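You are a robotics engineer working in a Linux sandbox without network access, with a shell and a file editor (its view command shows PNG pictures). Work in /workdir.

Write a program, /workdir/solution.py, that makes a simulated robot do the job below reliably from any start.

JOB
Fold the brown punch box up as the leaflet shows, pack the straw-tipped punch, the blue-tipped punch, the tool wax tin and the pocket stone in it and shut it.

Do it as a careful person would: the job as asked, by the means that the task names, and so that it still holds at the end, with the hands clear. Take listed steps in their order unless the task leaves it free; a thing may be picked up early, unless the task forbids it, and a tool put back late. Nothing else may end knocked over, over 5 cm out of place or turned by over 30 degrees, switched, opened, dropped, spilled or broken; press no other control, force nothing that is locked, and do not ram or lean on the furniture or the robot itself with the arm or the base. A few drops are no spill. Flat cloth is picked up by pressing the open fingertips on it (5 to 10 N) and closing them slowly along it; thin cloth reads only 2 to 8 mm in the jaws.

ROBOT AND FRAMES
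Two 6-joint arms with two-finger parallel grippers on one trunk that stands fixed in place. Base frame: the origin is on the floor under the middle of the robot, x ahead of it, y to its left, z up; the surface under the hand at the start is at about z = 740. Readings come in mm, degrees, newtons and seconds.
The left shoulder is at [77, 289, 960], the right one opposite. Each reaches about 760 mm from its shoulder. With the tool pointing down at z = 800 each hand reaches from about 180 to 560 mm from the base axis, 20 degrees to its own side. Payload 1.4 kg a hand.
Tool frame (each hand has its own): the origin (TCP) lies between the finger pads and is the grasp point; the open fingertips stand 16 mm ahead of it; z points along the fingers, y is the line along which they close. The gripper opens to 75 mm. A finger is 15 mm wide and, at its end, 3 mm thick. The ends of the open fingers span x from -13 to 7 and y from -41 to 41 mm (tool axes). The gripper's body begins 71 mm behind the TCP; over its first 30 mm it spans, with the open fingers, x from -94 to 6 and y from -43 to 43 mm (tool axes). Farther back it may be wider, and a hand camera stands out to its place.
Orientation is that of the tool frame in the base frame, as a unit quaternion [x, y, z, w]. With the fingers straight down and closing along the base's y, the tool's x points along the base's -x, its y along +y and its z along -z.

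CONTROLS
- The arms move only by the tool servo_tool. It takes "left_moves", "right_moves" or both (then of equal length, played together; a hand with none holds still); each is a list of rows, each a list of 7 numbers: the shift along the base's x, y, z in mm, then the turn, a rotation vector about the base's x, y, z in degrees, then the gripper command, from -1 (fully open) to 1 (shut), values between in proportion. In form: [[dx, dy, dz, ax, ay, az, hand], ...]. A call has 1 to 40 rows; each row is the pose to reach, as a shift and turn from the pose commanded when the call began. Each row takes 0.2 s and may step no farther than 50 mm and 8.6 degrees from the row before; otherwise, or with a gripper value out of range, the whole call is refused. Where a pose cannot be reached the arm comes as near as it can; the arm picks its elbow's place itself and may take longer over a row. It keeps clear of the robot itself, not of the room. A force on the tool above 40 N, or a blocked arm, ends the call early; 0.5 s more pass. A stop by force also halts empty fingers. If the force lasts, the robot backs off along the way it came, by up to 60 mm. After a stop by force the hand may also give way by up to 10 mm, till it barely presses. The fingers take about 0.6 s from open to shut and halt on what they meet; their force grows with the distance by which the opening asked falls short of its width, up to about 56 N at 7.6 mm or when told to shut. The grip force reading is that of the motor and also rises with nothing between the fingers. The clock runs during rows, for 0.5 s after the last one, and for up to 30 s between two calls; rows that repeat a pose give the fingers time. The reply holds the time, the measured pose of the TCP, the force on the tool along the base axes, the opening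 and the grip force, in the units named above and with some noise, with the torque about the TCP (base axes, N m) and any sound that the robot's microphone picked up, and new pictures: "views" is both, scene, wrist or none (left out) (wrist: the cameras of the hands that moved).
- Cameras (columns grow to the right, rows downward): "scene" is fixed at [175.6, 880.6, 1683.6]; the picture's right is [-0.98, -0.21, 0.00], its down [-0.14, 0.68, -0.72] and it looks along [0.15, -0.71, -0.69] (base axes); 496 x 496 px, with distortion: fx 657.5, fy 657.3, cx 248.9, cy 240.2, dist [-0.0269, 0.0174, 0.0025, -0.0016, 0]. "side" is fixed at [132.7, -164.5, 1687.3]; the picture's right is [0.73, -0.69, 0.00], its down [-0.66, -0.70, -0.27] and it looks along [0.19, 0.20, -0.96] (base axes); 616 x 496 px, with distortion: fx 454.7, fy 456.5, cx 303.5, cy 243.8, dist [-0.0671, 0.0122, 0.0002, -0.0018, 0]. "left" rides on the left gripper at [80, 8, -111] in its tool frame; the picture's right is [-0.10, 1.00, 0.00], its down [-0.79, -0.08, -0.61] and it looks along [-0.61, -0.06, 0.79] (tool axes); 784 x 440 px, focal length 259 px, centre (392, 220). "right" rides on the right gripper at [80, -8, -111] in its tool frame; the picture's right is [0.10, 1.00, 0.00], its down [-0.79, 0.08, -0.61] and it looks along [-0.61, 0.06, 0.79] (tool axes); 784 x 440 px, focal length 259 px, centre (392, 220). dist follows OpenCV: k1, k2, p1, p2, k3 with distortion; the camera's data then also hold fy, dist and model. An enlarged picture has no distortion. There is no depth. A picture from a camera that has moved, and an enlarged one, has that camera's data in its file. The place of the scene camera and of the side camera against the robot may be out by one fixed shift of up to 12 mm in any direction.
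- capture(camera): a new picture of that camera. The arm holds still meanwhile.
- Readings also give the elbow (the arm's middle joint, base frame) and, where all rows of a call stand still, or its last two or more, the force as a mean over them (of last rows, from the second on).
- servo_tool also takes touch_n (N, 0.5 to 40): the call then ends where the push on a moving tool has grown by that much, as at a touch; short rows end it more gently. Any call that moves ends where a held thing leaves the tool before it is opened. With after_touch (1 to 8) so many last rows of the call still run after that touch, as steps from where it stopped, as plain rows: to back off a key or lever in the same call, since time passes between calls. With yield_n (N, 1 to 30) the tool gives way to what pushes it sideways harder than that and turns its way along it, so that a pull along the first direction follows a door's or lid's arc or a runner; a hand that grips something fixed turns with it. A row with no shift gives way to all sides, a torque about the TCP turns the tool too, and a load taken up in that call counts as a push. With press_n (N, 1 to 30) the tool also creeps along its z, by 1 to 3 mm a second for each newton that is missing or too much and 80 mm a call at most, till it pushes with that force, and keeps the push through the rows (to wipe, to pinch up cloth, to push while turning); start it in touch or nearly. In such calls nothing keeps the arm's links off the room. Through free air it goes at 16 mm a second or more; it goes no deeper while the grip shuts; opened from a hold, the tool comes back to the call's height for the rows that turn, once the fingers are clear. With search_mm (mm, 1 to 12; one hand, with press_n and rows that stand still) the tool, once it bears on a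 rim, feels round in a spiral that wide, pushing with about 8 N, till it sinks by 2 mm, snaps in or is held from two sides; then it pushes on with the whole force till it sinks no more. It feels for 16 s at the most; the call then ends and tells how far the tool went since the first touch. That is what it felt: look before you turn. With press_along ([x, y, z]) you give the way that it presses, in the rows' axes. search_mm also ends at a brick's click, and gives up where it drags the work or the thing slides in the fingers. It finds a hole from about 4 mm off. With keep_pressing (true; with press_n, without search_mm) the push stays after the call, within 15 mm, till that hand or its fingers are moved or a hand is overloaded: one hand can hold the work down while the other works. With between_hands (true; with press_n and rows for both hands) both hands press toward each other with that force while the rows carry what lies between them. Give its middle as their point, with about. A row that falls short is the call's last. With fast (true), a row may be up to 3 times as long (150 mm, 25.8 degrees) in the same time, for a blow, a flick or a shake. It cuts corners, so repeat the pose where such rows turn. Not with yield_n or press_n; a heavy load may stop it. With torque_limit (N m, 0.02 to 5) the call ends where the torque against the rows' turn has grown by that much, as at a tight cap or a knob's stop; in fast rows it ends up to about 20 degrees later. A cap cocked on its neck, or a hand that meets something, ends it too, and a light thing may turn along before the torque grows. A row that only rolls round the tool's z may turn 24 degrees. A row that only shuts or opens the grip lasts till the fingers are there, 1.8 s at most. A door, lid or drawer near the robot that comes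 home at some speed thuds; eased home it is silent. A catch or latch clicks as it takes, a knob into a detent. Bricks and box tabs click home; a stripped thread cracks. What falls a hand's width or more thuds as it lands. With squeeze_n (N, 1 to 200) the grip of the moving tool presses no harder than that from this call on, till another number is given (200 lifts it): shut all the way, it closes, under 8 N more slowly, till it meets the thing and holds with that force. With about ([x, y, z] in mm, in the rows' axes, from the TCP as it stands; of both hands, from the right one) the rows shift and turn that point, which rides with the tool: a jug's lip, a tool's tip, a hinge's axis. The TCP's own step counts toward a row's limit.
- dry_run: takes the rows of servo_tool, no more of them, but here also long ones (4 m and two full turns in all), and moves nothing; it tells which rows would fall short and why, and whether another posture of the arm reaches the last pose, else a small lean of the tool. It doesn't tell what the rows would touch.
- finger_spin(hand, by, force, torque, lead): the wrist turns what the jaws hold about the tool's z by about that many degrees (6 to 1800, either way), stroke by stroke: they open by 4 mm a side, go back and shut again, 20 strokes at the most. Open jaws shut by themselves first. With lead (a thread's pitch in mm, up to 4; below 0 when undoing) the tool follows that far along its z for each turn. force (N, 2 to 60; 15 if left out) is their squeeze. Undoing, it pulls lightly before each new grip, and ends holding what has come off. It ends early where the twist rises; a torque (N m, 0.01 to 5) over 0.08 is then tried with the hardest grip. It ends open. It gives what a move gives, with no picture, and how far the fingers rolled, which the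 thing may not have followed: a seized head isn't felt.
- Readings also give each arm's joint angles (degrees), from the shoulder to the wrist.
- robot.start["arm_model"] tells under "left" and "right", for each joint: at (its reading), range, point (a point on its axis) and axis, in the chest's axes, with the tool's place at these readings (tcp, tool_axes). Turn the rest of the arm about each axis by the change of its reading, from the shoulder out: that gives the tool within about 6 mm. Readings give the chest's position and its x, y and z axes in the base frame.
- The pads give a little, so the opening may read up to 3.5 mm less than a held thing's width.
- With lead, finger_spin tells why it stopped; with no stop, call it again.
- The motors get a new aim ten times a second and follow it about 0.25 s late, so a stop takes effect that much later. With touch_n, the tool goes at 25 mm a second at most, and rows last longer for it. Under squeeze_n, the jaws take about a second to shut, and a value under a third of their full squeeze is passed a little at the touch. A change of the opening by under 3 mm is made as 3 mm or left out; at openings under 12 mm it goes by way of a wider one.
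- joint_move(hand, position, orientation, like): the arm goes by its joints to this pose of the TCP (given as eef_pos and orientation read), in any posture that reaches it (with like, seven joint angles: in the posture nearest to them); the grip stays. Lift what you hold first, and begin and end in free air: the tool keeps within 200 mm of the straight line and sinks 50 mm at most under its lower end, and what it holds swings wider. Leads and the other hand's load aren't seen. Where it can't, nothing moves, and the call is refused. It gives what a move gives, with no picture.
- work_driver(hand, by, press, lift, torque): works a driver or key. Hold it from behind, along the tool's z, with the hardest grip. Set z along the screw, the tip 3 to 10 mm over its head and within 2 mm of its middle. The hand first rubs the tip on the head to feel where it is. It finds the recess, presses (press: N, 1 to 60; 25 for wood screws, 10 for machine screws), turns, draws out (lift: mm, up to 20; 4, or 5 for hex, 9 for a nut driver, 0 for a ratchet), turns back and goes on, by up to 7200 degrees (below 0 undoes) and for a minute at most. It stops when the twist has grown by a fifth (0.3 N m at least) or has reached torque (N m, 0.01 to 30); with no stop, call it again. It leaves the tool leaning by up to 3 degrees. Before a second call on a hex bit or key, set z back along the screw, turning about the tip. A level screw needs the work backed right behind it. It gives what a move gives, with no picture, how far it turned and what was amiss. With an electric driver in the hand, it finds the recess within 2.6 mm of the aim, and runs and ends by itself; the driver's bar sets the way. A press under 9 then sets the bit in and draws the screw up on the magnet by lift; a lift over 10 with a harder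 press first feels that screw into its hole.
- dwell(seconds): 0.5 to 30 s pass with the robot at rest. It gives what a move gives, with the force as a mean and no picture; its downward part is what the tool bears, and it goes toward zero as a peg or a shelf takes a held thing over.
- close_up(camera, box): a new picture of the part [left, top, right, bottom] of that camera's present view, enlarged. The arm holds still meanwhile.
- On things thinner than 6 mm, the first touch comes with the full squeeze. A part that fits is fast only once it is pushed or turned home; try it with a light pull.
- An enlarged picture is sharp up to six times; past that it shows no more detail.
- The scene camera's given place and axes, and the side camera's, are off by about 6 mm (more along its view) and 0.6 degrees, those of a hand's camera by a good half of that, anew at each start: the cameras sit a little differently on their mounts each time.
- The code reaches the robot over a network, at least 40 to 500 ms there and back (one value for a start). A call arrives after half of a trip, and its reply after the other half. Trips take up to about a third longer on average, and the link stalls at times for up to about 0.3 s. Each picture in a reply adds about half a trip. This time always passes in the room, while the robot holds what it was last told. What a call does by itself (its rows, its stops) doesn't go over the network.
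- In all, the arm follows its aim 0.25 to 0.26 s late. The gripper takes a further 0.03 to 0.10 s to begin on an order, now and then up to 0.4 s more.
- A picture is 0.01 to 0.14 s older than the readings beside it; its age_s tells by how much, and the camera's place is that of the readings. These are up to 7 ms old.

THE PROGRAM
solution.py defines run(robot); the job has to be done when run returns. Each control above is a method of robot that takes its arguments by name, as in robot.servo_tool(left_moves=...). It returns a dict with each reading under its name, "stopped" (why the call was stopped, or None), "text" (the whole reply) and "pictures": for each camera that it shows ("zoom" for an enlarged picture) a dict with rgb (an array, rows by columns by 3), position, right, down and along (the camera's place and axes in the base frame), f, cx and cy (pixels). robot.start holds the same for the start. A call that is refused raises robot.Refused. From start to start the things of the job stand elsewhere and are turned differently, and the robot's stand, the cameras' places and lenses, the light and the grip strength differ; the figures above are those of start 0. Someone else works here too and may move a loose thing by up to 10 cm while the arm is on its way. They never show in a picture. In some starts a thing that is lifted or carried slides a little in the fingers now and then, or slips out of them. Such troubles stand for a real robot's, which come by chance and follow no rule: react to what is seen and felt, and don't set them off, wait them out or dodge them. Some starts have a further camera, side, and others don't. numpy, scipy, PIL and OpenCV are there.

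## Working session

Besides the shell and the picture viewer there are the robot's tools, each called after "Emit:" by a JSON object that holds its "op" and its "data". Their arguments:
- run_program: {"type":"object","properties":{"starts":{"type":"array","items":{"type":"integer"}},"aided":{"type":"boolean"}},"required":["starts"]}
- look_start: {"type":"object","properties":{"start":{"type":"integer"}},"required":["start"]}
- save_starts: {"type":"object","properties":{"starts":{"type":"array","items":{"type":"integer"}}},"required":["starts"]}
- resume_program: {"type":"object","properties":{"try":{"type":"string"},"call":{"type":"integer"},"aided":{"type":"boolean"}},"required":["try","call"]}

Start 0 reads:
time_s: 0.0
left_eef_pos: [318.9, 97.8, 952.1]
left_orientation: [0.002, 1.0, -0.004, 0.001]
left_wrist_force: [0.2, -0.2, -0.2]
left_torque: [0.01, 0.0, -0.02]
left_opening: 75.0
left_gripper_force: 0.0
left_joint angles: [33.6, 20.2, 0.0, 87.1, 72.5, 89.7, 33.4]
left_elbow: [153.1, 238.0, 1208.0]
right_eef_pos: [349.4, -185.9, 951.3]
right_orientation: [0.001, 1.0, 0.003, 0.003]
right_wrist_force: [-0.1, 0.2, 0.0]
right_torque: [-0.03, 0.02, -0.03]
right_opening: 75.0
right_gripper_force: 0.0
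right_joint angles: [18.7, 17.4, 0.0, 90.8, 71.3, 89.7, 18.9]
right_elbow: [154.0, -268.0, 1212.1]
chest position: [0.0, -0.2, 959.8]
chest axes: [[1.0, -0.0002, 0.0], [0.0002, 1.0, 0.0], [0.0, 0.0, 1.0]]
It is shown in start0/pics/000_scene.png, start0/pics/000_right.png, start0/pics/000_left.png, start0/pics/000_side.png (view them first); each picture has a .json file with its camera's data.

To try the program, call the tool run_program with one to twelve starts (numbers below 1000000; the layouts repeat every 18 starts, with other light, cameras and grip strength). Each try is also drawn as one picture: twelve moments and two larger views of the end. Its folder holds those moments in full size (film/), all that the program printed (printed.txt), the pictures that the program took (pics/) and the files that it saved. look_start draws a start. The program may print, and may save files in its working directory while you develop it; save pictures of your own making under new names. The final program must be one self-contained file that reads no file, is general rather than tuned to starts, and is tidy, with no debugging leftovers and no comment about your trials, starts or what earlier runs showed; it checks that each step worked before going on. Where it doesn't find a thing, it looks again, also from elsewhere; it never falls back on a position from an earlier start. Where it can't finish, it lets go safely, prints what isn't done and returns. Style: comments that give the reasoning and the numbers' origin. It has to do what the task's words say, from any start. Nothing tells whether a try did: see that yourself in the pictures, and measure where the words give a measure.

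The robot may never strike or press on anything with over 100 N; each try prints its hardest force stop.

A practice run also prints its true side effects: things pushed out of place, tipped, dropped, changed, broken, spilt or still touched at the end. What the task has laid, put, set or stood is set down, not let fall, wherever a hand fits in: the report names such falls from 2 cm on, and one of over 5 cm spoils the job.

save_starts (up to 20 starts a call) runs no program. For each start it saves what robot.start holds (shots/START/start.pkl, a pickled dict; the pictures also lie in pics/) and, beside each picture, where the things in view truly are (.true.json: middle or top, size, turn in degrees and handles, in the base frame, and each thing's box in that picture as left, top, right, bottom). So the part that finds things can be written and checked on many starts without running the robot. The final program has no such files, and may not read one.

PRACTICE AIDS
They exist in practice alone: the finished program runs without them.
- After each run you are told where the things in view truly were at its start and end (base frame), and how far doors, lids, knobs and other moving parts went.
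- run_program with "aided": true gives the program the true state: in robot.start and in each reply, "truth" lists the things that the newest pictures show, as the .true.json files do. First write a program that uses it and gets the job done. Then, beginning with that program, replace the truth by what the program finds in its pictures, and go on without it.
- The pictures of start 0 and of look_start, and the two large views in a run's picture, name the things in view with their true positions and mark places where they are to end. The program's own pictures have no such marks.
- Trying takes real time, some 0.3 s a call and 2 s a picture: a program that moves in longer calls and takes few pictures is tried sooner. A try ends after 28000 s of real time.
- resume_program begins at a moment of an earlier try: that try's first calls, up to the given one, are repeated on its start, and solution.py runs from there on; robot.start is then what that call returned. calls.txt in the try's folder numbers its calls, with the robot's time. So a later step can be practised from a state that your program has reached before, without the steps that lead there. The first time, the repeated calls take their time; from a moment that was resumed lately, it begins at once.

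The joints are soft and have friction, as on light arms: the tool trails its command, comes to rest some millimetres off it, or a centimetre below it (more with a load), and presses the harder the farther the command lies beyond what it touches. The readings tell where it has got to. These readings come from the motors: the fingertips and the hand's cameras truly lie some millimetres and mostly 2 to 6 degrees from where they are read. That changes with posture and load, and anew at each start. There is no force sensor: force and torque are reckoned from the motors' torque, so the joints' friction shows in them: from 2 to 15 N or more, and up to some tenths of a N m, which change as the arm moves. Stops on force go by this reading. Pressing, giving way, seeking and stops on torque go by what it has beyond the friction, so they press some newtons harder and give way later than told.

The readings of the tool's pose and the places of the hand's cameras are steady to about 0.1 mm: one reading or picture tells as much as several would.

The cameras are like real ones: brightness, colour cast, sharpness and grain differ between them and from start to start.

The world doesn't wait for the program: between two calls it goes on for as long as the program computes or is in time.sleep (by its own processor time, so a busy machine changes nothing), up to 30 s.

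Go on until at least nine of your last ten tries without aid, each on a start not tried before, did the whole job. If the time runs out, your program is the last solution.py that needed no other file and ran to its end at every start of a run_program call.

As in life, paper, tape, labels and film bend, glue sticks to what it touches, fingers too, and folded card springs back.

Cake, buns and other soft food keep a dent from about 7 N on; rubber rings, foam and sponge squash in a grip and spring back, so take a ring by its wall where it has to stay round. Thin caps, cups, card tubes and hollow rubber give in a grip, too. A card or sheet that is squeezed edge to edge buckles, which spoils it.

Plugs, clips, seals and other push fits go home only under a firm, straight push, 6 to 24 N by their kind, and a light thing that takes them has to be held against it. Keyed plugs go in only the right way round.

```bash
cd /workdir; ls -laR . | head -60; cat start0/pics/*.json; nproc; free -g; python3 -V; pip list 2>/dev/null
```

```text
.:
total 16
drwxr-xr-x  4 agent agent 4096 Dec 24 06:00 .
drwxr-xr-x 22 root  root  4096 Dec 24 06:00 ..
drwxr-xr-x  2 agent agent 4096 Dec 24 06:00 pics
drwxr-xr-x  3 agent agent 4096 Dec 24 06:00 start0

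./pics:
total 8
drwxr-xr-x 2 agent agent 4096 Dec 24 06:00 .
drwxr-xr-x 4 agent agent 4096 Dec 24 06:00 ..

./start0:
total 12
drwxr-xr-x 3 agent agent 4096 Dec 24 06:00 .
drwxr-xr-x 4 agent agent 4096 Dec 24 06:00 ..
drwxr-xr-x 2 agent agent 4096 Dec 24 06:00 pics

./start0/pics:
total 1884
drwxr-xr-x 2 agent agent   4096 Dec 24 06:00 .
drwxr-xr-x 3 agent agent   4096 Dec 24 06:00 ..
-rw-r--r-- 1 agent agent    198 Jan  1  1970 000_left.json
-rw-r--r-- 1 agent agent 506295 Jan  1  1970 000_left.png
-rw-r--r-- 1 agent agent    197 Jan  1  1970 000_right.json
-rw-r--r-- 1 agent agent 494258 Jan  1  1970 000_right.png
-rw-r--r-- 1 agent agent    276 Jan  1  1970 000_scene.json
-rw-r--r-- 1 agent agent 369427 Jan  1  1970 000_scene.png
-rw-r--r-- 1 agent agent    274 Jan  1  1970 000_side.json
-rw-r--r-- 1 agent agent 526809 Jan  1  1970 000_side.png
{"position": [238.2, 106.3, 1063.3], "right": [0.1013, 0.9948, -0.0064], "down": [0.7858, -0.0761, 0.6138], "along": [0.6102, -0.0671, -0.7894], "f": 258.9, "cx": 392.0, "cy": 220.0, "age_s": 0.042}{"position": [268.6, -194.9, 1062.4], "right": [-0.0955, 0.9954, 0.0066], "down": [0.7836, 0.0711, 0.6172], "along": [0.6139, 0.0641, -0.7867], "f": 258.9, "cx": 392.0, "cy": 220.0, "age_s": 0.041}{"position": [175.6, 880.6, 1683.6], "right": [-0.9779, -0.2088, 0.0], "down": [-0.1447, 0.6774, -0.7212], "along": [0.1506, -0.7053, -0.6927], "f": 657.5, "cx": 248.9, "cy": 240.2, "fy": 657.3, "dist": [-0.0269, 0.0174, 0.0025, -0.0016, 0], "model": "radial", "age_s": 0.071}{"position": [132.7, -164.5, 1687.3], "right": [0.7254, -0.6883, 0.0], "down": [-0.6622, -0.6978, -0.273], "along": [0.1879, 0.1981, -0.962], "f": 454.7, "cx": 303.5, "cy": 243.8, "fy": 456.5, "dist": [-0.0671, 0.0122, 0.0002, -0.0018, 0], "model": "radial", "age_s": 0.067}2
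               total        used        free      shared  buff/cache   available
Mem:               3           0           3           0           0           3
Swap:              0           0           0
Python 3.13.15
```

View /workdir/start0/pics/000_scene.png

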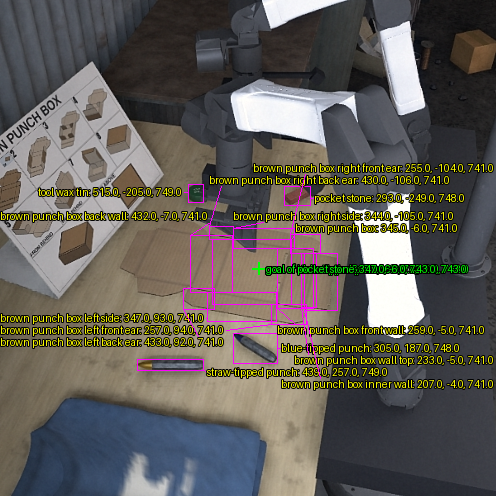

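View /workdir/start0/pics/000_side.png

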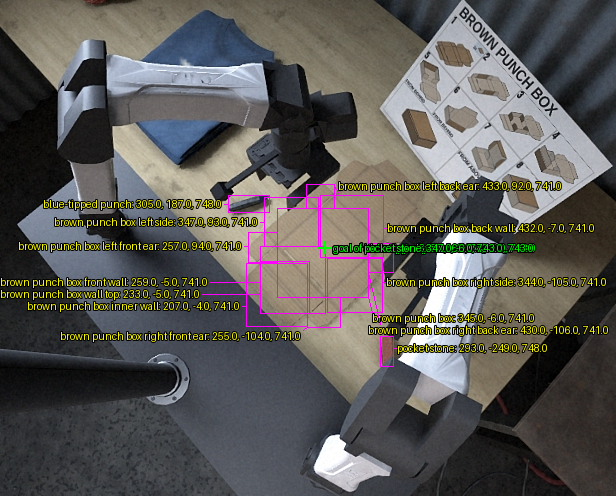

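View /workdir/start0/pics/000_left.png

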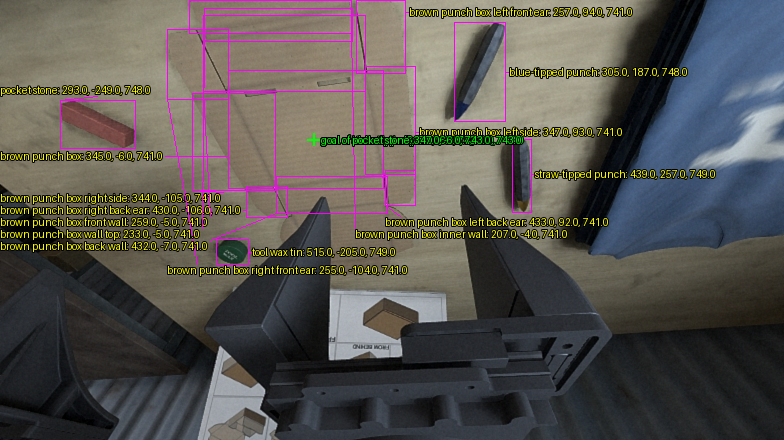

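View /workdir/start0/pics/000_right.png

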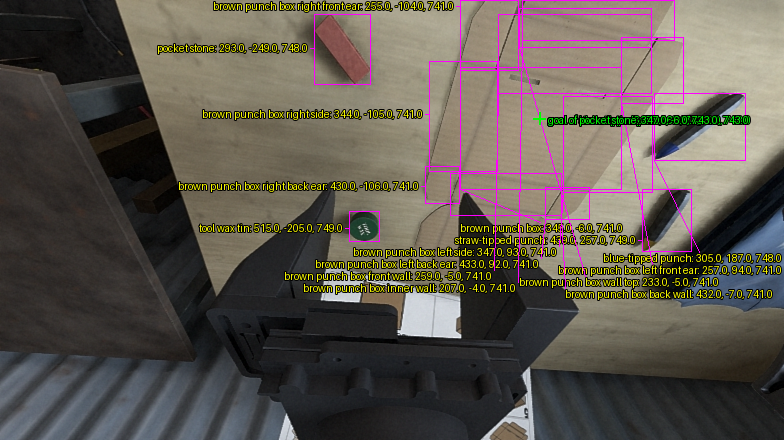

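Emit:
{"op": "save_starts", "data": {"starts": [0,1,2,3,4,5,6,7,8,9,10,11,12,13,14,15,16,17]}}

```text
shots/0: start.pkl, pics/000_scene.true.json, pics/000_right.true.json, pics/000_left.true.json, pics/000_side.true.json
shots/1: start.pkl, pics/000_scene.true.json, pics/000_right.true.json, pics/000_left.true.json, pics/000_side.true.json
shots/2: start.pkl, pics/000_scene.true.json, pics/000_right.true.json, pics/000_left.true.json, pics/000_side.true.json
shots/3: start.pkl, pics/000_scene.true.json, pics/000_right.true.json, pics/000_left.true.json, pics/000_side.true.json
shots/4: start.pkl, pics/000_scene.true.json, pics/000_right.true.json, pics/000_left.true.json, pics/000_side.true.json
shots/5: start.pkl, pics/000_scene.true.json, pics/000_right.true.json, pics/000_left.true.json, pics/000_side.true.json
shots/6: start.pkl, pics/000_scene.true.json, pics/000_right.true.json, pics/000_left.true.json, pics/000_side.true.json
shots/7: start.pkl, pics/000_scene.true.json, pics/000_right.true.json, pics/000_left.true.json, pics/000_side.true.json
shots/8: start.pkl, pics/000_scene.true.json, pics/000_right.true.json, pics/000_left.true.json, pics/000_side.true.json
shots/9: start.pkl, pics/000_scene.true.json, pics/000_right.true.json, pics/000_left.true.json, pics/000_side.true.json
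shots/10: start.pkl, pics/000_scene.true.json, pics/000_right.true.json, pics/000_left.true.json, pics/000_side.true.json
shots/11: start.pkl, pics/000_scene.true.json, pics/000_right.true.json, pics/000_left.true.json, pics/000_side.true.json
shots/12: start.pkl, pics/000_scene.true.json, pics/000_right.true.json, pics/000_left.true.json, pics/000_side.true.json
shots/13: start.pkl, pics/000_scene.true.json, pics/000_right.true.json, pics/000_left.true.json, pics/000_side.true.json
shots/14: start.pkl, pics/000_scene.true.json, pics/000_right.true.json, pics/000_left.true.json, pics/000_side.true.json
shots/15: start.pkl, pics/000_scene.true.json, pics/000_right.true.json, pics/000_left.true.json, pics/000_side.true.json
shots/16: start.pkl, pics/000_scene.true.json, pics/000_right.true.json, pics/000_left.true.json, pics/000_side.true.json
shots/17: start.pkl, pics/000_scene.true.json, pics/000_right.true.json, pics/000_left.true.json, pics/000_side.true.json
```

```bash
cd /workdir; ls -R shots | head -40; cat shots/0/pics/*scene*.true.json; python3 -c "
import numpy, scipy, cv2, PIL; print(numpy.__version__, scipy.__version__, cv2.__version__, PIL.__version__)
import pickle; d=pickle.load(open('shots/0/start.pkl','rb'))
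for k,v in d.items():
    print(k, v if k!='pictures' else {n:{a:(b if a!='rgb' else b.shape) for a,b in p.items()} for n,p in v.items()})
"; python3 -c "import matplotlib; print(matplotlib.__version__)"; python3 -c "import mujoco"; which gcc g++
```

```text
shots:
0
1
10
11
12
13
14
15
16
17
2
3
4
5
6
7
8
9

shots/0:
pics
start.pkl

shots/0/pics:
000_left.json
000_left.png
000_left.true.json
000_right.json
000_right.png
000_right.true.json
000_scene.json
000_scene.png
000_scene.true.json
000_side.json
000_side.png
000_side.true.json

shots/1:
pics
{"time_s": 0.0, "things": [{"name": "brown punch box", "centre": [345.0, -6.0, 741.0], "size": [153.0, 128.0, 3.0], "yaw": -91.0, "tilt": 0, "foot_top_z": [740.0, 743.0], "box": [212, 239, 291, 304]}, {"name": "straw-tipped punch", "centre": [439.0, 257.0, 749.0], "size": [116.0, 19.0, 19.0], "yaw": 12.0, "tilt": 0, "foot_top_z": [740.0, 759.0], "box": [137, 359, 203, 370]}, {"name": "brown punch box inside", "top": [347.0, -6.0, 743.0], "size": [126.0, 91.0], "yaw": -91.0}, {"name": "blue-tipped punch", "centre": [305.0, 187.0, 748.0], "size": [95.0, 17.0, 17.0], "yaw": -26.0, "tilt": 0, "foot_top_z": [740.0, 757.0], "box": [233, 333, 277, 363]}, {"name": "tool wax tin", "centre": [515.0, -205.0, 749.0], "size": [45.0, 45.0, 18.0], "yaw": 27.0, "tilt": 0, "foot_top_z": [740.0, 758.0], "box": [188, 184, 203, 202]}, {"name": "pocket stone", "centre": [293.0, -249.0, 748.0], "size": [60.0, 22.0, 16.0], "yaw": -133.0, "tilt": 0, "foot_top_z": [740.0, 756.0], "box": [284, 186, 310, 205]}, {"name": "brown punch box left side", "centre": [347.0, 93.0, 741.0], "moves": "turns", "axis": [1.0, -0.01, 0.0], "pivot": [346.0, 70.0, 741.0], "now": -0.0, "shut_open": [90.0, 0.0], "box": [207, 292, 276, 321]}, {"name": "brown punch box left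 front ear", "centre": [257.0, 94.0, 741.0], "handles": [[235.0, 85.0, 741.0]], "moves": "turns", "axis": [0.01, 1.0, 0.0], "pivot": [286.0, 94.0, 741.0], "now": -0.0, "shut_open": [90.0, 0.0], "box": [271, 304, 306, 324]}, {"name": "brown punch box right side", "centre": [344.0, -105.0, 741.0], "moves": "turns", "axis": [-1.0, 0.01, 0.0], "pivot": [345.0, -83.0, 741.0], "now": -0.0, "shut_open": [90.0, 0.0], "box": [233, 228, 294, 248]}, {"name": "brown punch box left back ear", "centre": [433.0, 92.0, 741.0], "handles": [[452.0, 82.0, 741.0]], "moves": "turns", "axis": [-0.01, -1.0, 0.0], "pivot": [407.0, 93.0, 741.0], "now": 0.0, "shut_open": [90.0, 0.0], "box": [183, 288, 214, 309]}, {"name": "brown punch box right back ear", "centre": [430.0, -106.0, 741.0], "handles": [[450.0, -102.0, 741.0]], "moves": "turns", "axis": [-0.01, -1.0, 0.0], "pivot": [405.0, -107.0, 741.0], "now": 0.0, "shut_open": [90.0, 0.0], "box": [209, 226, 233, 239]}, {"name": "brown punch box front wall", "centre": [259.0, -5.0, 741.0], "moves": "turns", "axis": [0.01, 1.0, 0.0], "pivot": [281.0, -5.0, 741.0], "now": -0.0, "shut_open": [90.0, 0.0], "box": [277, 248, 313, 308]}, {"name": "brown punch box right front ear", "centre": [255.0, -104.0, 741.0], "handles": [[233.0, -99.0, 741.0]], "moves": "turns", "axis": [0.01, 1.0, 0.0], "pivot": [284.0, -105.0, 741.0], "now": -0.0, "shut_open": [90.0, 0.0], "box": [290, 234, 320, 253]}, {"name": "brown punch box wall top", "centre": [233.0, -5.0, 741.0], "moves": "turns", "axis": [0.01, 1.0, 0.0], "pivot": [236.0, -5.0, 741.0], "now": -0.0, "shut_open": [90.0, 0.0], "box": [301, 253, 316, 307]}, {"name": "brown punch box inner wall", "centre": [207.0, -4.0, 741.0], "handles": [[193.0, -4.0, 741.0]], "moves": "turns", "axis": [0.01, 1.0, 0.0], "pivot":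 [230.0, -5.0, 741.0], "now": 0.0, "shut_open": [90.0, 0.0], "box": [304, 253, 337, 310]}, {"name": "brown punch box back wall", "centre": [432.0, -7.0, 741.0], "moves": "turns", "axis": [-0.01, -1.0, 0.0], "pivot": [410.0, -7.0, 741.0], "now": -0.0, "shut_open": [90.0, 0.0], "box": [190, 235, 232, 292]}]}2.3.5 1.16.1 4.12.0 12.3.0
stopped None
text time_s: 0.0
left_eef_pos: [318.9, 97.8, 952.1]
left_orientation: [0.002, 1.0, -0.004, 0.001]
left_wrist_force: [0.2, -0.2, -0.2]
left_torque: [0.01, 0.0, -0.02]
left_opening: 75.0
left_gripper_force: 0.0
left_joint angles: [33.6, 20.2, 0.0, 87.1, 72.5, 89.7, 33.4]
left_elbow: [153.1, 238.0, 1208.0]
right_eef_pos: [349.4, -185.9, 951.3]
right_orientation: [0.001, 1.0, 0.003, 0.003]
right_wrist_force: [-0.1, 0.2, 0.0]
right_torque: [-0.03, 0.02, -0.03]
right_opening: 75.0
right_gripper_force: 0.0
right_joint angles: [18.7, 17.4, 0.0, 90.8, 71.3, 89.7, 18.9]
right_elbow: [154.0, -268.0, 1212.1]
chest position: [0.0, -0.2, 959.8]
chest axes: [[1.0, -0.0002, 0.0], [0.0002, 1.0, 0.0], [0.0, 0.0, 1.0]]
time_s 0.0
left_eef_pos [318.9, 97.8, 952.1]
left_orientation [0.002, 1.0, -0.004, 0.001]
left_wrist_force [0.2, -0.2, -0.2]
left_torque [0.01, 0.0, -0.02]
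left_opening 75.0
left_gripper_force 0.0
left_joint angles [33.6, 20.2, 0.0, 87.1, 72.5, 89.7, 33.4]
left_elbow [153.1, 238.0, 1208.0]
right_eef_pos [349.4, -185.9, 951.3]
right_orientation [0.001, 1.0, 0.003, 0.003]
right_wrist_force [-0.1, 0.2, 0.0]
right_torque [-0.03, 0.02, -0.03]
right_opening 75.0
right_gripper_force 0.0
right_joint angles [18.7, 17.4, 0.0, 90.8, 71.3, 89.7, 18.9]
right_elbow [154.0, -268.0, 1212.1]
chest position [0.0, -0.2, 959.8]
chest axes [[1.0, -0.0002, 0.0], [0.0002, 1.0, 0.0], [0.0, 0.0, 1.0]]
pictures {'scene': {'position': array([ 175.6,  880.6, 1683.6]), 'right': array([-0.9779, -0.2088,  0.    ]), 'down': array([-0.1447,  0.6774, -0.7212]), 'along': array([ 0.1506, -0.7053, -0.6927]), 'f': 657.5, 'cx': 248.9, 'cy': 240.2, 'fy': 657.3, 'dist': array([-0.0269,  0.0174,  0.0025, -0.0016,  0.    ]), 'model': 'radial', 'age_s': 0.071, 'rgb': (496, 496, 3)}, 'right': {'position': array([ 268.6, -194.9, 1062.4]), 'right': array([-0.0955,  0.9954,  0.0066]), 'down': array([0.7836, 0.0711, 0.6172]), 'along': array([ 0.6139,  0.0641, -0.7867]), 'f': 258.9, 'cx': 392.0, 'cy': 220.0, 'age_s': 0.041, 'rgb': (440, 784, 3)}, 'left': {'position': array([ 238.2,  106.3, 1063.3]), 'right': array([ 0.1013,  0.9948, -0.0064]), 'down': array([ 0.7858, -0.0761,  0.6138]), 'along': array([ 0.6102, -0.0671, -0.7894]), 'f': 258.9, 'cx': 392.0, 'cy': 220.0, 'age_s': 0.042, 'rgb': (440, 784, 3)}, 'side': {'position': array([ 132.7, -164.5, 1687.3]), 'right': array([ 0.7254, -0.6883,  0.    ]), 'down': array([-0.6622, -0.6978, -0.273 ]), 'along': array([ 0.1879,  0.1981, -0.962 ]), 'f': 454.7, 'cx': 303.5, 'cy': 243.8, 'fy': 456.5, 'dist': array([-0.0671,  0.0122,  0.0002, -0.0018,  0.    ]), 'model': 'radial', 'age_s': 0.067, 'rgb': (496, 616, 3)}}
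arm_model {'left': {'at': [33.63, 20.21, 0.0, 87.06, 72.48, 89.73, 33.41], 'range': [[-148.0, 173.0], [-88.0, 118.0], [0.0, 0.0], [2.0, 175.0], [-88.0, 88.0], [2.0, 178.0], [-118.0, 118.0]], 'point': [[60.0, 300.0, -40.9], [76.6, 288.9, 0.0], [76.6, 288.9, 0.0], [152.6, 238.4, 247.7], [362.2, 99.0, 232.3], [395.4, 76.9, 158.5], [362.5, 98.6, 123.0]], 'axis': [[0.0, 0.0, -1.0], [0.5538, 0.8326, 0.0], [0.0, 0.0, 0.0], [0.5538, 0.8326, 0.0], [0.5538, 0.8326, 0.0], [0.8326, -0.5538, 0.0045], [-0.0011, 0.0064, 1.0]], 'slides': [False, False, False, False, False, False, False], 'tcp': [318.7, 97.9, -8.0], 'tool_axes': [[-1.0, 0.0038, -0.0011], [0.0038, 1.0, -0.0064], [0.0011, -0.0064, -1.0]]}, 'right': {'at': [18.73, 17.44, 0.0, 90.83, 71.29, 89.68, 18.86], 'range': [[-148.0, 173.0], [-88.0, 118.0], [0.0, 0.0], [2.0, 175.0], [-88.0, 88.0], [2.0, 178.0], [-118.0, 118.0]], 'point': [[60.0, -300.0, -40.9], [78.9, -293.6, 0.0], [78.9, -293.6, 0.0], [153.9, -268.1, 251.9], [392.0, -187.4, 232.0], [430.0, -174.5, 158.3], [392.7, -187.0, 122.7]], 'axis': [[0.0, 0.0, 1.0], [-0.3212, 0.947, 0.0], [0.0, 0.0, 0.0], [-0.3212, 0.947, 0.0], [-0.3212, 0.947, 0.0], [-0.947, -0.3212, -0.0075], [0.0053, 0.0076, -1.0]], 'slides': [False, False, False, False, False, False, False], 'tcp': [349.4, -185.9, -8.5], 'tool_axes': [[-1.0, 0.0023, -0.0053], [0.0022, 1.0, 0.0076], [0.0053, 0.0076, -1.0]]}}Traceback (most recent call last):
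  File "<string>", line 1, in <module>
    import matplotlib; print(matplotlib.__version__)
    ^^^^^^^^^^^^^^^^^
ModuleNotFoundError: No module named 'matplotlib'
which: no gcc in (/usr/local/sbin:/usr/local/bin:/usr/sbin:/usr/bin:/sbin:/bin)
which: no g++ in (/usr/local/sbin:/usr/local/bin:/usr/sbin:/usr/bin:/sbin:/bin)
```

```bash
cd /workdir; mkdir -p dev; cat > dev/summ.py <<'E'
import json,glob,pickle
for s in range(18):
    T={}
    for f in glob.glob(f'shots/{s}/pics/*.true.json'):
        for t in json.load(open(f))['things']: T[t['name']]=t
    d=pickle.load(open(f'shots/{s}/start.pkl','rb'))
    print('==',s,list(d['pictures']),d['left_eef_pos'],d['right_eef_pos'],d['chest position'],d['chest axes'][0], 'scene',d['pictures']['scene']['position'], d['pictures']['scene']['rgb'].shape,d['pictures']['left']['rgb'].shape,d['pictures']['left']['f'])
    for n,t in T.items():
        if 'moves' in t: 
            if s==0 or 'lid' in n or 'flap' in n or 'wing' in n: print('     ',n,t['centre'],t['pivot'],t['axis'],t.get('handles'),t['shut_open'])
        else: print('   ',n,t.get('centre',t.get('top')),t['size'],t['yaw'])
E
python3 dev/summ.py
```

```text
== 0 ['scene', 'right', 'left', 'side'] [318.9, 97.8, 952.1] [349.4, -185.9, 951.3] [0.0, -0.2, 959.8] [1.0, -0.0002, 0.0] scene [ 175.6  880.6 1683.6] (496, 496, 3) (440, 784, 3) 258.9
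    brown punch box [345.0, -6.0, 741.0] [153.0, 128.0, 3.0] -91.0
    straw-tipped punch [439.0, 257.0, 749.0] [116.0, 19.0, 19.0] 12.0
    brown punch box inside [347.0, -6.0, 743.0] [126.0, 91.0] -91.0
    blue-tipped punch [305.0, 187.0, 748.0] [95.0, 17.0, 17.0] -26.0
    tool wax tin [515.0, -205.0, 749.0] [45.0, 45.0, 18.0] 27.0
    pocket stone [293.0, -249.0, 748.0] [60.0, 22.0, 16.0] -133.0
      brown punch box left side [347.0, 93.0, 741.0] [346.0, 70.0, 741.0] [1.0, -0.01, 0.0] None [90.0, 0.0]
      brown punch box left front ear [257.0, 94.0, 741.0] [286.0, 94.0, 741.0] [0.01, 1.0, 0.0] [[235.0, 85.0, 741.0]] [90.0, 0.0]
      brown punch box right side [344.0, -105.0, 741.0] [345.0, -83.0, 741.0] [-1.0, 0.01, 0.0] None [90.0, 0.0]
      brown punch box left back ear [433.0, 92.0, 741.0] [407.0, 93.0, 741.0] [-0.01, -1.0, 0.0] [[452.0, 82.0, 741.0]] [90.0, 0.0]
      brown punch box right back ear [430.0, -106.0, 741.0] [405.0, -107.0, 741.0] [-0.01, -1.0, 0.0] [[450.0, -102.0, 741.0]] [90.0, 0.0]
      brown punch box front wall [259.0, -5.0, 741.0] [281.0, -5.0, 741.0] [0.01, 1.0, 0.0] None [90.0, 0.0]
      brown punch box right front ear [255.0, -104.0, 741.0] [284.0, -105.0, 741.0] [0.01, 1.0, 0.0] [[233.0, -99.0, 741.0]] [90.0, 0.0]
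      brown punch box wall top [233.0, -5.0, 741.0] [236.0, -5.0, 741.0] [0.01, 1.0, 0.0] None [90.0, 0.0]
      brown punch box inner wall [207.0, -4.0, 741.0] [230.0, -5.0, 741.0] [0.01, 1.0, 0.0] [[193.0, -4.0, 741.0]] [90.0, 0.0]
      brown punch box back wall [432.0, -7.0, 741.0] [410.0, -7.0, 741.0] [-0.01, -1.0, 0.0] None [90.0, 0.0]
== 1 ['scene', 'right', 'left', 'side'] [327.4, 75.6, 952.2] [294.2, -159.4, 1006.4] [0.1, 0.1, 960.0] [1.0, -0.0002, 0.0] scene [ 193.  -577.5 1560.9] (496, 496, 3) (440, 784, 3) 258.9
    brown punch box [443.0, -48.0, 741.0] [153.0, 128.0, 3.0] 121.0
    straw-tipped punch [244.0, 222.0, 749.0] [116.0, 19.0, 19.0] -102.0
    brown punch box inside [441.0, -49.0, 743.0] [126.0, 91.0] 121.0
    blue-tipped punch [465.0, 229.0, 748.0] [95.0, 17.0, 17.0] -28.0
    tool wax tin [358.0, -374.0, 749.0] [45.0, 45.0, 18.0] 83.0
    pocket stone [450.0, -241.0, 748.0] [60.0, 22.0, 16.0] -89.0
      brown punch box lid [298.0, -134.0, 741.0] [349.0, -104.0, 741.0] [-0.51, 0.86, 0.0] None [90.0, 0.0]
      brown punch box right lid wing [250.0, -60.0, 741.0] [261.0, -73.0, 741.0] [0.86, 0.51, 0.0] [[235.0, -54.0, 741.0]] [90.0, 0.0]
      brown punch box lid flap [232.0, -174.0, 741.0] [247.0, -165.0, 741.0] [-0.51, 0.86, 0.0] [[222.0, -179.0, 741.0]] [90.0, 0.0]
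      brown punch box left lid wing [341.0, -212.0, 741.0] [335.0, -196.0, 741.0] [-0.86, -0.51, 0.0] [[338.0, -228.0, 741.0]] [90.0, 0.0]
== 2 ['scene', 'right', 'left', 'side'] [287.7, 422.6, 976.2] [324.4, -225.8, 951.5] [-0.2, -0.1, 959.9] [1.0, -0.0002, 0.0] scene [ 338.9  551.9 1605.9] (496, 496, 3) (440, 784, 3) 258.9
    brown punch box [408.0, -72.0, 741.0] [153.0, 128.0, 3.0] -94.0
    straw-tipped punch [448.0, 144.0, 749.0] [116.0, 19.0, 19.0] -144.0
    brown punch box inside [409.0, -72.0, 743.0] [126.0, 91.0] -94.0
    blue-tipped punch [622.0, 100.0, 748.0] [95.0, 17.0, 17.0] 5.0
    tool wax tin [414.0, -290.0, 749.0] [45.0, 45.0, 18.0] -63.0
    pocket stone [538.0, -364.0, 748.0] [60.0, 22.0, 16.0] 60.0
    folded blue t-shirt [540.0, 508.0, 769.0] [286.0, 372.0, 20.0] -89.0
      brown punch box right lid wing [572.0, -172.0, 741.0] [571.0, -155.0, 741.0] [-1.0, 0.07, 0.0] [[582.0, -185.0, 741.0]] [90.0, 0.0]
== 3 ['scene', 'right', 'left', 'side'] [358.4, 166.5, 951.5] [313.7, -113.3, 951.4] [-0.1, -0.0, 960.0] [1.0, -0.0002, 0.0] scene [ 758.7 -257.2 1592.7] (496, 496, 3) (440, 784, 3) 258.9
    brown punch box [367.0, 12.0, 741.0] [153.0, 128.0, 3.0] -94.0
    straw-tipped punch [419.0, 197.0, 749.0] [116.0, 19.0, 19.0] -135.0
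    brown punch box inside [368.0, 11.0, 743.0] [126.0, 91.0] -94.0
    blue-tipped punch [286.0, 191.0, 748.0] [95.0, 17.0, 17.0] 124.0
    tool wax tin [283.0, -168.0, 749.0] [45.0, 45.0, 18.0] 2.0
    pocket stone [380.0, -162.0, 748.0] [60.0, 22.0, 16.0] -86.0
== 4 ['scene', 'right', 'left', 'side'] [255.8, 93.3, 1019.5] [349.6, -182.9, 951.2] [-0.1, -0.0, 959.7] [1.0, -0.0002, 0.0] scene [  65.9 -983.9 1569.2] (496, 496, 3) (440, 784, 3) 258.9
    brown punch box [325.0, -29.0, 741.0] [153.0, 128.0, 3.0] -80.0
    straw-tipped punch [389.0, 232.0, 749.0] [116.0, 19.0, 19.0] 106.0
    brown punch box inside [327.0, -28.0, 743.0] [126.0, 91.0] -80.0
    blue-tipped punch [245.0, 157.0, 748.0] [95.0, 17.0, 17.0] -164.0
    tool wax tin [327.0, -215.0, 749.0] [45.0, 45.0, 18.0] -27.0
    pocket stone [427.0, -262.0, 748.0] [60.0, 22.0, 16.0] -49.0
      brown punch box right lid wing [509.0, -87.0, 741.0] [503.0, -71.0, 741.0] [-0.99, -0.17, 0.0] [[521.0, -97.0, 741.0]] [90.0, 0.0]
== 5 ['scene', 'right', 'left', 'side'] [298.6, 398.8, 950.0] [249.6, -596.6, 953.9] [-0.1, 0.0, 959.8] [1.0, -0.0002, 0.0] scene [ 239.5  403.4 1725.9] (496, 496, 3) (440, 784, 3) 258.9
    brown punch box [508.0, -148.0, 741.0] [153.0, 128.0, 3.0] 55.0
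    straw-tipped punch [411.0, 84.0, 749.0] [116.0, 19.0, 19.0] 12.0
    brown punch box inside [506.0, -147.0, 743.0] [126.0, 91.0] 55.0
    blue-tipped punch [547.0, 95.0, 748.0] [95.0, 17.0, 17.0] -145.0
    tool wax tin [525.0, -419.0, 749.0] [45.0, 45.0, 18.0] 170.0
    pocket stone [440.0, -368.0, 748.0] [60.0, 22.0, 16.0] 64.0
    folded blue t-shirt [536.0, 448.0, 749.0] [286.0, 372.0, 20.0] -91.0
      brown punch box right lid wing [418.0, 22.0, 741.0] [411.0, 7.0, 741.0] [0.82, -0.57, 0.0] [[417.0, 38.0, 741.0]] [90.0, 0.0]
== 6 ['scene', 'right', 'left', 'side'] [357.4, 169.5, 951.9] [308.1, -130.6, 951.9] [0.0, 0.1, 959.9] [1.0, -0.0002, 0.0] scene [ 183.   552.9 1571.1] (496, 496, 3) (440, 784, 3) 258.9
    brown punch box [346.0, 38.0, 741.0] [153.0, 128.0, 3.0] -110.0
    straw-tipped punch [456.0, 266.0, 749.0] [116.0, 19.0, 19.0] -3.0
    brown punch box inside [348.0, 37.0, 743.0] [126.0, 91.0] -110.0
    blue-tipped punch [220.0, 195.0, 748.0] [95.0, 17.0, 17.0] 55.0
    tool wax tin [482.0, -200.0, 749.0] [45.0, 45.0, 18.0] -138.0
    pocket stone [383.0, -141.0, 748.0] [60.0, 22.0, 16.0] 155.0
      brown punch box right lid wing [477.0, -103.0, 741.0] [481.0, -87.0, 741.0] [-0.94, 0.34, 0.0] [[483.0, -118.0, 741.0]] [90.0, 0.0]
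== 7 ['scene', 'right', 'left', 'side'] [301.5, 143.1, 974.8] [351.5, -494.8, 950.9] [0.0, -0.0, 960.0] [1.0, 0.0, 0.0] scene [ 298.6 -613.6 1594.1] (496, 496, 3) (440, 784, 3) 258.9
    brown punch box [479.0, 54.0, 741.0] [153.0, 128.0, 3.0] -52.0
    straw-tipped punch [531.0, 363.0, 749.0] [116.0, 19.0, 19.0] -4.0
    brown punch box inside [480.0, 55.0, 743.0] [126.0, 91.0] -52.0
    blue-tipped punch [424.0, 263.0, 748.0] [95.0, 17.0, 17.0] 74.0
    tool wax tin [476.0, -187.0, 749.0] [45.0, 45.0, 18.0] 72.0
    pocket stone [674.0, -196.0, 748.0] [60.0, 22.0, 16.0] -16.0
      brown punch box left lid wing [559.0, 229.0, 741.0] [567.0, 214.0, 741.0] [0.79, 0.62, 0.0] [[559.0, 245.0, 741.0]] [90.0, 0.0]
== 8 ['scene', 'right', 'left', 'side'] [367.7, 241.6, 952.5] [291.5, -420.6, 995.8] [0.1, 0.1, 959.9] [1.0, -0.0002, 0.0] scene [ 728.8 -610.3 1498.4] (496, 496, 3) (440, 784, 3) 258.9
    brown punch box [432.0, 108.0, 741.0] [153.0, 128.0, 3.0] 109.0
    straw-tipped punch [285.0, 329.0, 749.0] [116.0, 19.0, 19.0] 34.0
    brown punch box inside [430.0, 108.0, 743.0] [126.0, 91.0] 109.0
    blue-tipped punch [279.0, 236.0, 748.0] [95.0, 17.0, 17.0] -18.0
    tool wax tin [378.0, -185.0, 749.0] [45.0, 45.0, 18.0] -155.0
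    pocket stone [458.0, -149.0, 748.0] [60.0, 22.0, 16.0] -146.0
      brown punch box right lid wing [241.0, 135.0, 741.0] [249.0, 120.0, 741.0] [0.94, 0.33, 0.0] [[227.0, 143.0, 741.0]] [90.0, 0.0]
      brown punch box lid [273.0, 52.0, 741.0] [329.0, 72.0, 741.0] [-0.33, 0.94, 0.0] None [90.0, 0.0]
== 9 ['scene', 'right', 'left', 'side'] [311.9, 119.0, 952.4] [314.8, -114.3, 952.3] [-0.0, -0.0, 959.9] [1.0, -0.0002, 0.0] scene [ 290.7 -561.8 1511. ] (496, 496, 3) (440, 784, 3) 258.9
    brown punch box [453.0, 1.0, 741.0] [153.0, 128.0, 3.0] 81.0
    straw-tipped punch [500.0, 252.0, 749.0] [116.0, 19.0, 19.0] -103.0
    brown punch box inside [451.0, 1.0, 743.0] [126.0, 91.0] 81.0
    blue-tipped punch [297.0, 197.0, 748.0] [95.0, 17.0, 17.0] 41.0
    tool wax tin [269.0, -198.0, 749.0] [45.0, 45.0, 18.0] 26.0
    pocket stone [450.0, -193.0, 748.0] [60.0, 22.0, 16.0] 141.0
      brown punch box right lid wing [297.0, 114.0, 741.0] [297.0, 97.0, 741.0] [0.99, -0.15, 0.0] [[289.0, 128.0, 741.0]] [90.0, 0.0]
      brown punch box left lid wing [271.0, -61.0, 741.0] [276.0, -45.0, 741.0] [-0.99, 0.15, 0.0] [[259.0, -72.0, 741.0]] [90.0, 0.0]
      brown punch box lid [287.0, 26.0, 741.0] [345.0, 17.0, 741.0] [0.15, 0.99, 0.0] None [90.0, 0.0]
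      brown punch box lid flap [211.0, 38.0, 741.0] [228.0, 35.0, 741.0] [0.15, 0.99, 0.0] [[200.0, 39.0, 741.0]] [90.0, 0.0]
== 10 ['scene', 'right', 'left', 'side'] [272.3, 33.2, 952.0] [309.8, -244.0, 1016.3] [-0.1, 0.1, 960.1] [1.0, -0.0002, 0.0] scene [ 236.2 -686.8 1433.6] (496, 496, 3) (440, 784, 3) 258.9
    brown punch box [365.0, -116.0, 741.0] [153.0, 128.0, 3.0] -96.0
    straw-tipped punch [334.0, 124.0, 749.0] [116.0, 19.0, 19.0] -100.0
    brown punch box inside [367.0, -116.0, 743.0] [126.0, 91.0] -96.0
    blue-tipped punch [551.0, 86.0, 748.0] [95.0, 17.0, 17.0] 95.0
    tool wax tin [321.0, -326.0, 749.0] [45.0, 45.0, 18.0] 160.0
    pocket stone [468.0, -298.0, 748.0] [60.0, 22.0, 16.0] 130.0
== 11 ['scene', 'right', 'left', 'side'] [318.8, 102.7, 951.6] [325.8, -525.1, 952.1] [0.1, 0.1, 959.8] [1.0, -0.0002, 0.0] scene [  762.8 -1029.   1727. ] (496, 496, 3) (440, 784, 3) 258.9
    brown punch box [456.0, -25.0, 741.0] [153.0, 128.0, 3.0] -90.0
    straw-tipped punch [485.0, 240.0, 749.0] [116.0, 19.0, 19.0] -76.0
    brown punch box inside [458.0, -25.0, 743.0] [126.0, 91.0] -90.0
    blue-tipped punch [365.0, 311.0, 748.0] [95.0, 17.0, 17.0] 20.0
    tool wax tin [508.0, -299.0, 749.0] [45.0, 45.0, 18.0] -25.0
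    pocket stone [603.0, -172.0, 748.0] [60.0, 22.0, 16.0] 55.0
      brown punch box left lid wing [628.0, 63.0, 741.0] [625.0, 46.0, 741.0] [1.0, -0.01, 0.0] [[638.0, 75.0, 741.0]] [90.0, 0.0]
== 12 ['scene', 'right', 'left', 'side'] [254.7, 470.4, 996.4] [337.2, -514.1, 952.5] [0.1, -0.2, 959.9] [1.0, -0.0002, 0.0] scene [ 291.7  599.7 1638.2] (496, 496, 3) (440, 784, 3) 258.9
    brown punch box [435.0, 44.0, 741.0] [153.0, 128.0, 3.0] -120.0
    straw-tipped punch [377.0, 244.0, 749.0] [116.0, 19.0, 19.0] -98.0
    brown punch box inside [437.0, 44.0, 743.0] [126.0, 91.0] -120.0
    blue-tipped punch [513.0, 215.0, 748.0] [95.0, 17.0, 17.0] -127.0
    tool wax tin [560.0, -234.0, 749.0] [45.0, 45.0, 18.0] -25.0
    pocket stone [476.0, -237.0, 748.0] [60.0, 22.0, 16.0] 93.0
    folded blue t-shirt [486.0, 548.0, 749.0] [286.0, 372.0, 20.0] -91.0
== 13 ['scene', 'right', 'left', 'side'] [321.2, 90.9, 951.9] [352.4, -178.5, 951.4] [0.1, -0.0, 959.8] [1.0, -0.0002, 0.0] scene [ 813.9  497.3 1431.1] (496, 496, 3) (440, 784, 3) 258.9
    brown punch box [360.0, -50.0, 741.0] [153.0, 128.0, 3.0] -93.0
    straw-tipped punch [471.0, 128.0, 749.0] [116.0, 19.0, 19.0] -31.0
    brown punch box inside [361.0, -50.0, 743.0] [126.0, 91.0] -93.0
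    blue-tipped punch [395.0, 243.0, 748.0] [95.0, 17.0, 17.0] -146.0
    tool wax tin [406.0, -231.0, 749.0] [45.0, 45.0, 18.0] -53.0
    pocket stone [499.0, -212.0, 748.0] [60.0, 22.0, 16.0] -100.0
== 14 ['scene', 'right', 'left', 'side'] [312.7, 117.4, 988.2] [301.1, -146.6, 993.5] [0.1, -0.0, 959.9] [1.0, -0.0002, 0.0] scene [ 190.5 -717.3 1399.7] (496, 496, 3) (440, 784, 3) 258.9
    brown punch box [348.0, -24.0, 741.0] [153.0, 128.0, 3.0] -81.0
    straw-tipped punch [258.0, 225.0, 749.0] [116.0, 19.0, 19.0] -104.0
    brown punch box inside [349.0, -24.0, 743.0] [126.0, 91.0] -81.0
    blue-tipped punch [464.0, 286.0, 748.0] [95.0, 17.0, 17.0] -177.0
    tool wax tin [366.0, -336.0, 749.0] [45.0, 45.0, 18.0] -104.0
    pocket stone [438.0, -200.0, 748.0] [60.0, 22.0, 16.0] -123.0
== 15 ['scene', 'right', 'left', 'side'] [346.0, 189.0, 972.3] [313.0, -113.0, 951.7] [-0.0, 0.0, 959.9] [1.0, -0.0002, 0.0] scene [ 117.1 -620.2 1404.7] (496, 496, 3) (440, 784, 3) 258.9
    brown punch box [301.0, -8.0, 741.0] [153.0, 128.0, 3.0] -71.0
    straw-tipped punch [444.0, 206.0, 749.0] [116.0, 19.0, 19.0] -34.0
    brown punch box inside [303.0, -7.0, 743.0] [126.0, 91.0] -71.0
    blue-tipped punch [329.0, 235.0, 748.0] [95.0, 17.0, 17.0] -35.0
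    tool wax tin [246.0, -263.0, 749.0] [45.0, 45.0, 18.0] 73.0
    pocket stone [592.0, -139.0, 748.0] [60.0, 22.0, 16.0] 175.0
      brown punch box left lid wing [433.0, 133.0, 741.0] [436.0, 116.0, 741.0] [0.94, 0.33, 0.0] [[439.0, 148.0, 741.0]] [90.0, 0.0]
== 16 ['scene', 'right', 'left', 'side'] [327.7, 222.9, 951.5] [319.9, -94.3, 951.6] [-0.0, 0.0, 960.0] [1.0, 0.0, 0.0] scene [ -65.8  901.2 1678.9] (496, 496, 3) (440, 784, 3) 258.9
    brown punch box [371.0, 84.0, 741.0] [153.0, 128.0, 3.0] -95.0
    straw-tipped punch [403.0, 232.0, 749.0] [116.0, 19.0, 19.0] 152.0
    brown punch box inside [373.0, 84.0, 743.0] [126.0, 91.0] -95.0
    blue-tipped punch [270.0, 324.0, 748.0] [95.0, 17.0, 17.0] -121.0
    tool wax tin [257.0, -226.0, 749.0] [45.0, 45.0, 18.0] 173.0
    pocket stone [438.0, -207.0, 748.0] [60.0, 22.0, 16.0] 178.0
== 17 ['scene', 'right', 'left', 'side'] [336.4, 205.3, 952.1] [324.1, -84.9, 952.3] [0.0, 0.1, 959.9] [1.0, -0.0002, 0.0] scene [  353.5 -1057.7  2064.2] (496, 496, 3) (440, 784, 3) 258.9
    brown punch box [391.0, 21.0, 741.0] [153.0, 128.0, 3.0] 80.0
    straw-tipped punch [244.0, 219.0, 749.0] [116.0, 19.0, 19.0] -109.0
    brown punch box inside [389.0, 22.0, 743.0] [126.0, 91.0] 80.0
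    blue-tipped punch [487.0, 304.0, 748.0] [95.0, 17.0, 17.0] -128.0
    tool wax tin [250.0, -133.0, 749.0] [45.0, 45.0, 18.0] -96.0
    pocket stone [332.0, -217.0, 748.0] [60.0, 22.0, 16.0] 40.0
      brown punch box right lid wing [238.0, 138.0, 741.0] [237.0, 121.0, 741.0] [0.98, -0.17, 0.0] [[230.0, 152.0, 741.0]] [90.0, 0.0]
      brown punch box left lid wing [207.0, -36.0, 741.0] [212.0, -20.0, 741.0] [-0.98, 0.17, 0.0] [[195.0, -47.0, 741.0]] [90.0, 0.0]
      brown punch box lid [225.0, 51.0, 741.0] [283.0, 40.0, 741.0] [0.17, 0.98, 0.0] None [90.0, 0.0]
```

```bash
cd /workdir; cat > dev/mont.py <<'E'
import sys
from PIL import Image, ImageDraw
def mont(files,out,cols,w=None,labels=None):
    ims=[Image.open(f).convert('RGB') if isinstance(f,str) else f for f in files]
    if w: ims=[i.resize((w,int(i.height*w/i.width)),Image.LANCZOS) for i in ims]
    W=max(i.width for i in ims);H=max(i.height for i in ims)
    M=Image.new('RGB',(W*cols,H*((len(ims)+cols-1)//cols)))
    for k,i in enumerate(ims):
        M.paste(i,((k%cols)*W,(k//cols)*H))
        l=labels[k] if labels else (files[k].split('/')[-1] if isinstance(files[k],str) else str(k))
        ImageDraw.Draw(M).text(((k%cols)*W+3,(k//cols)*H+3),l,fill=(255,255,0))
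    M.save(out)
if __name__=='__main__':
    mont(sys.argv[4:],sys.argv[1],int(sys.argv[2]),int(sys.argv[3]) or None)
E
python3 -c "
import sys; sys.path.insert(0,'dev')
from mont import mont
mont([f'shots/{s}/pics/000_scene.png' for s in range(9)],'dev/m1.png',3,500,[str(s) for s in range(9)])
mont([f'shots/{s}/pics/000_scene.png' for s in range(9,18)],'dev/m2.png',3,500,[str(s) for s in range(9,18)])
"
```

```text
(no output)
```

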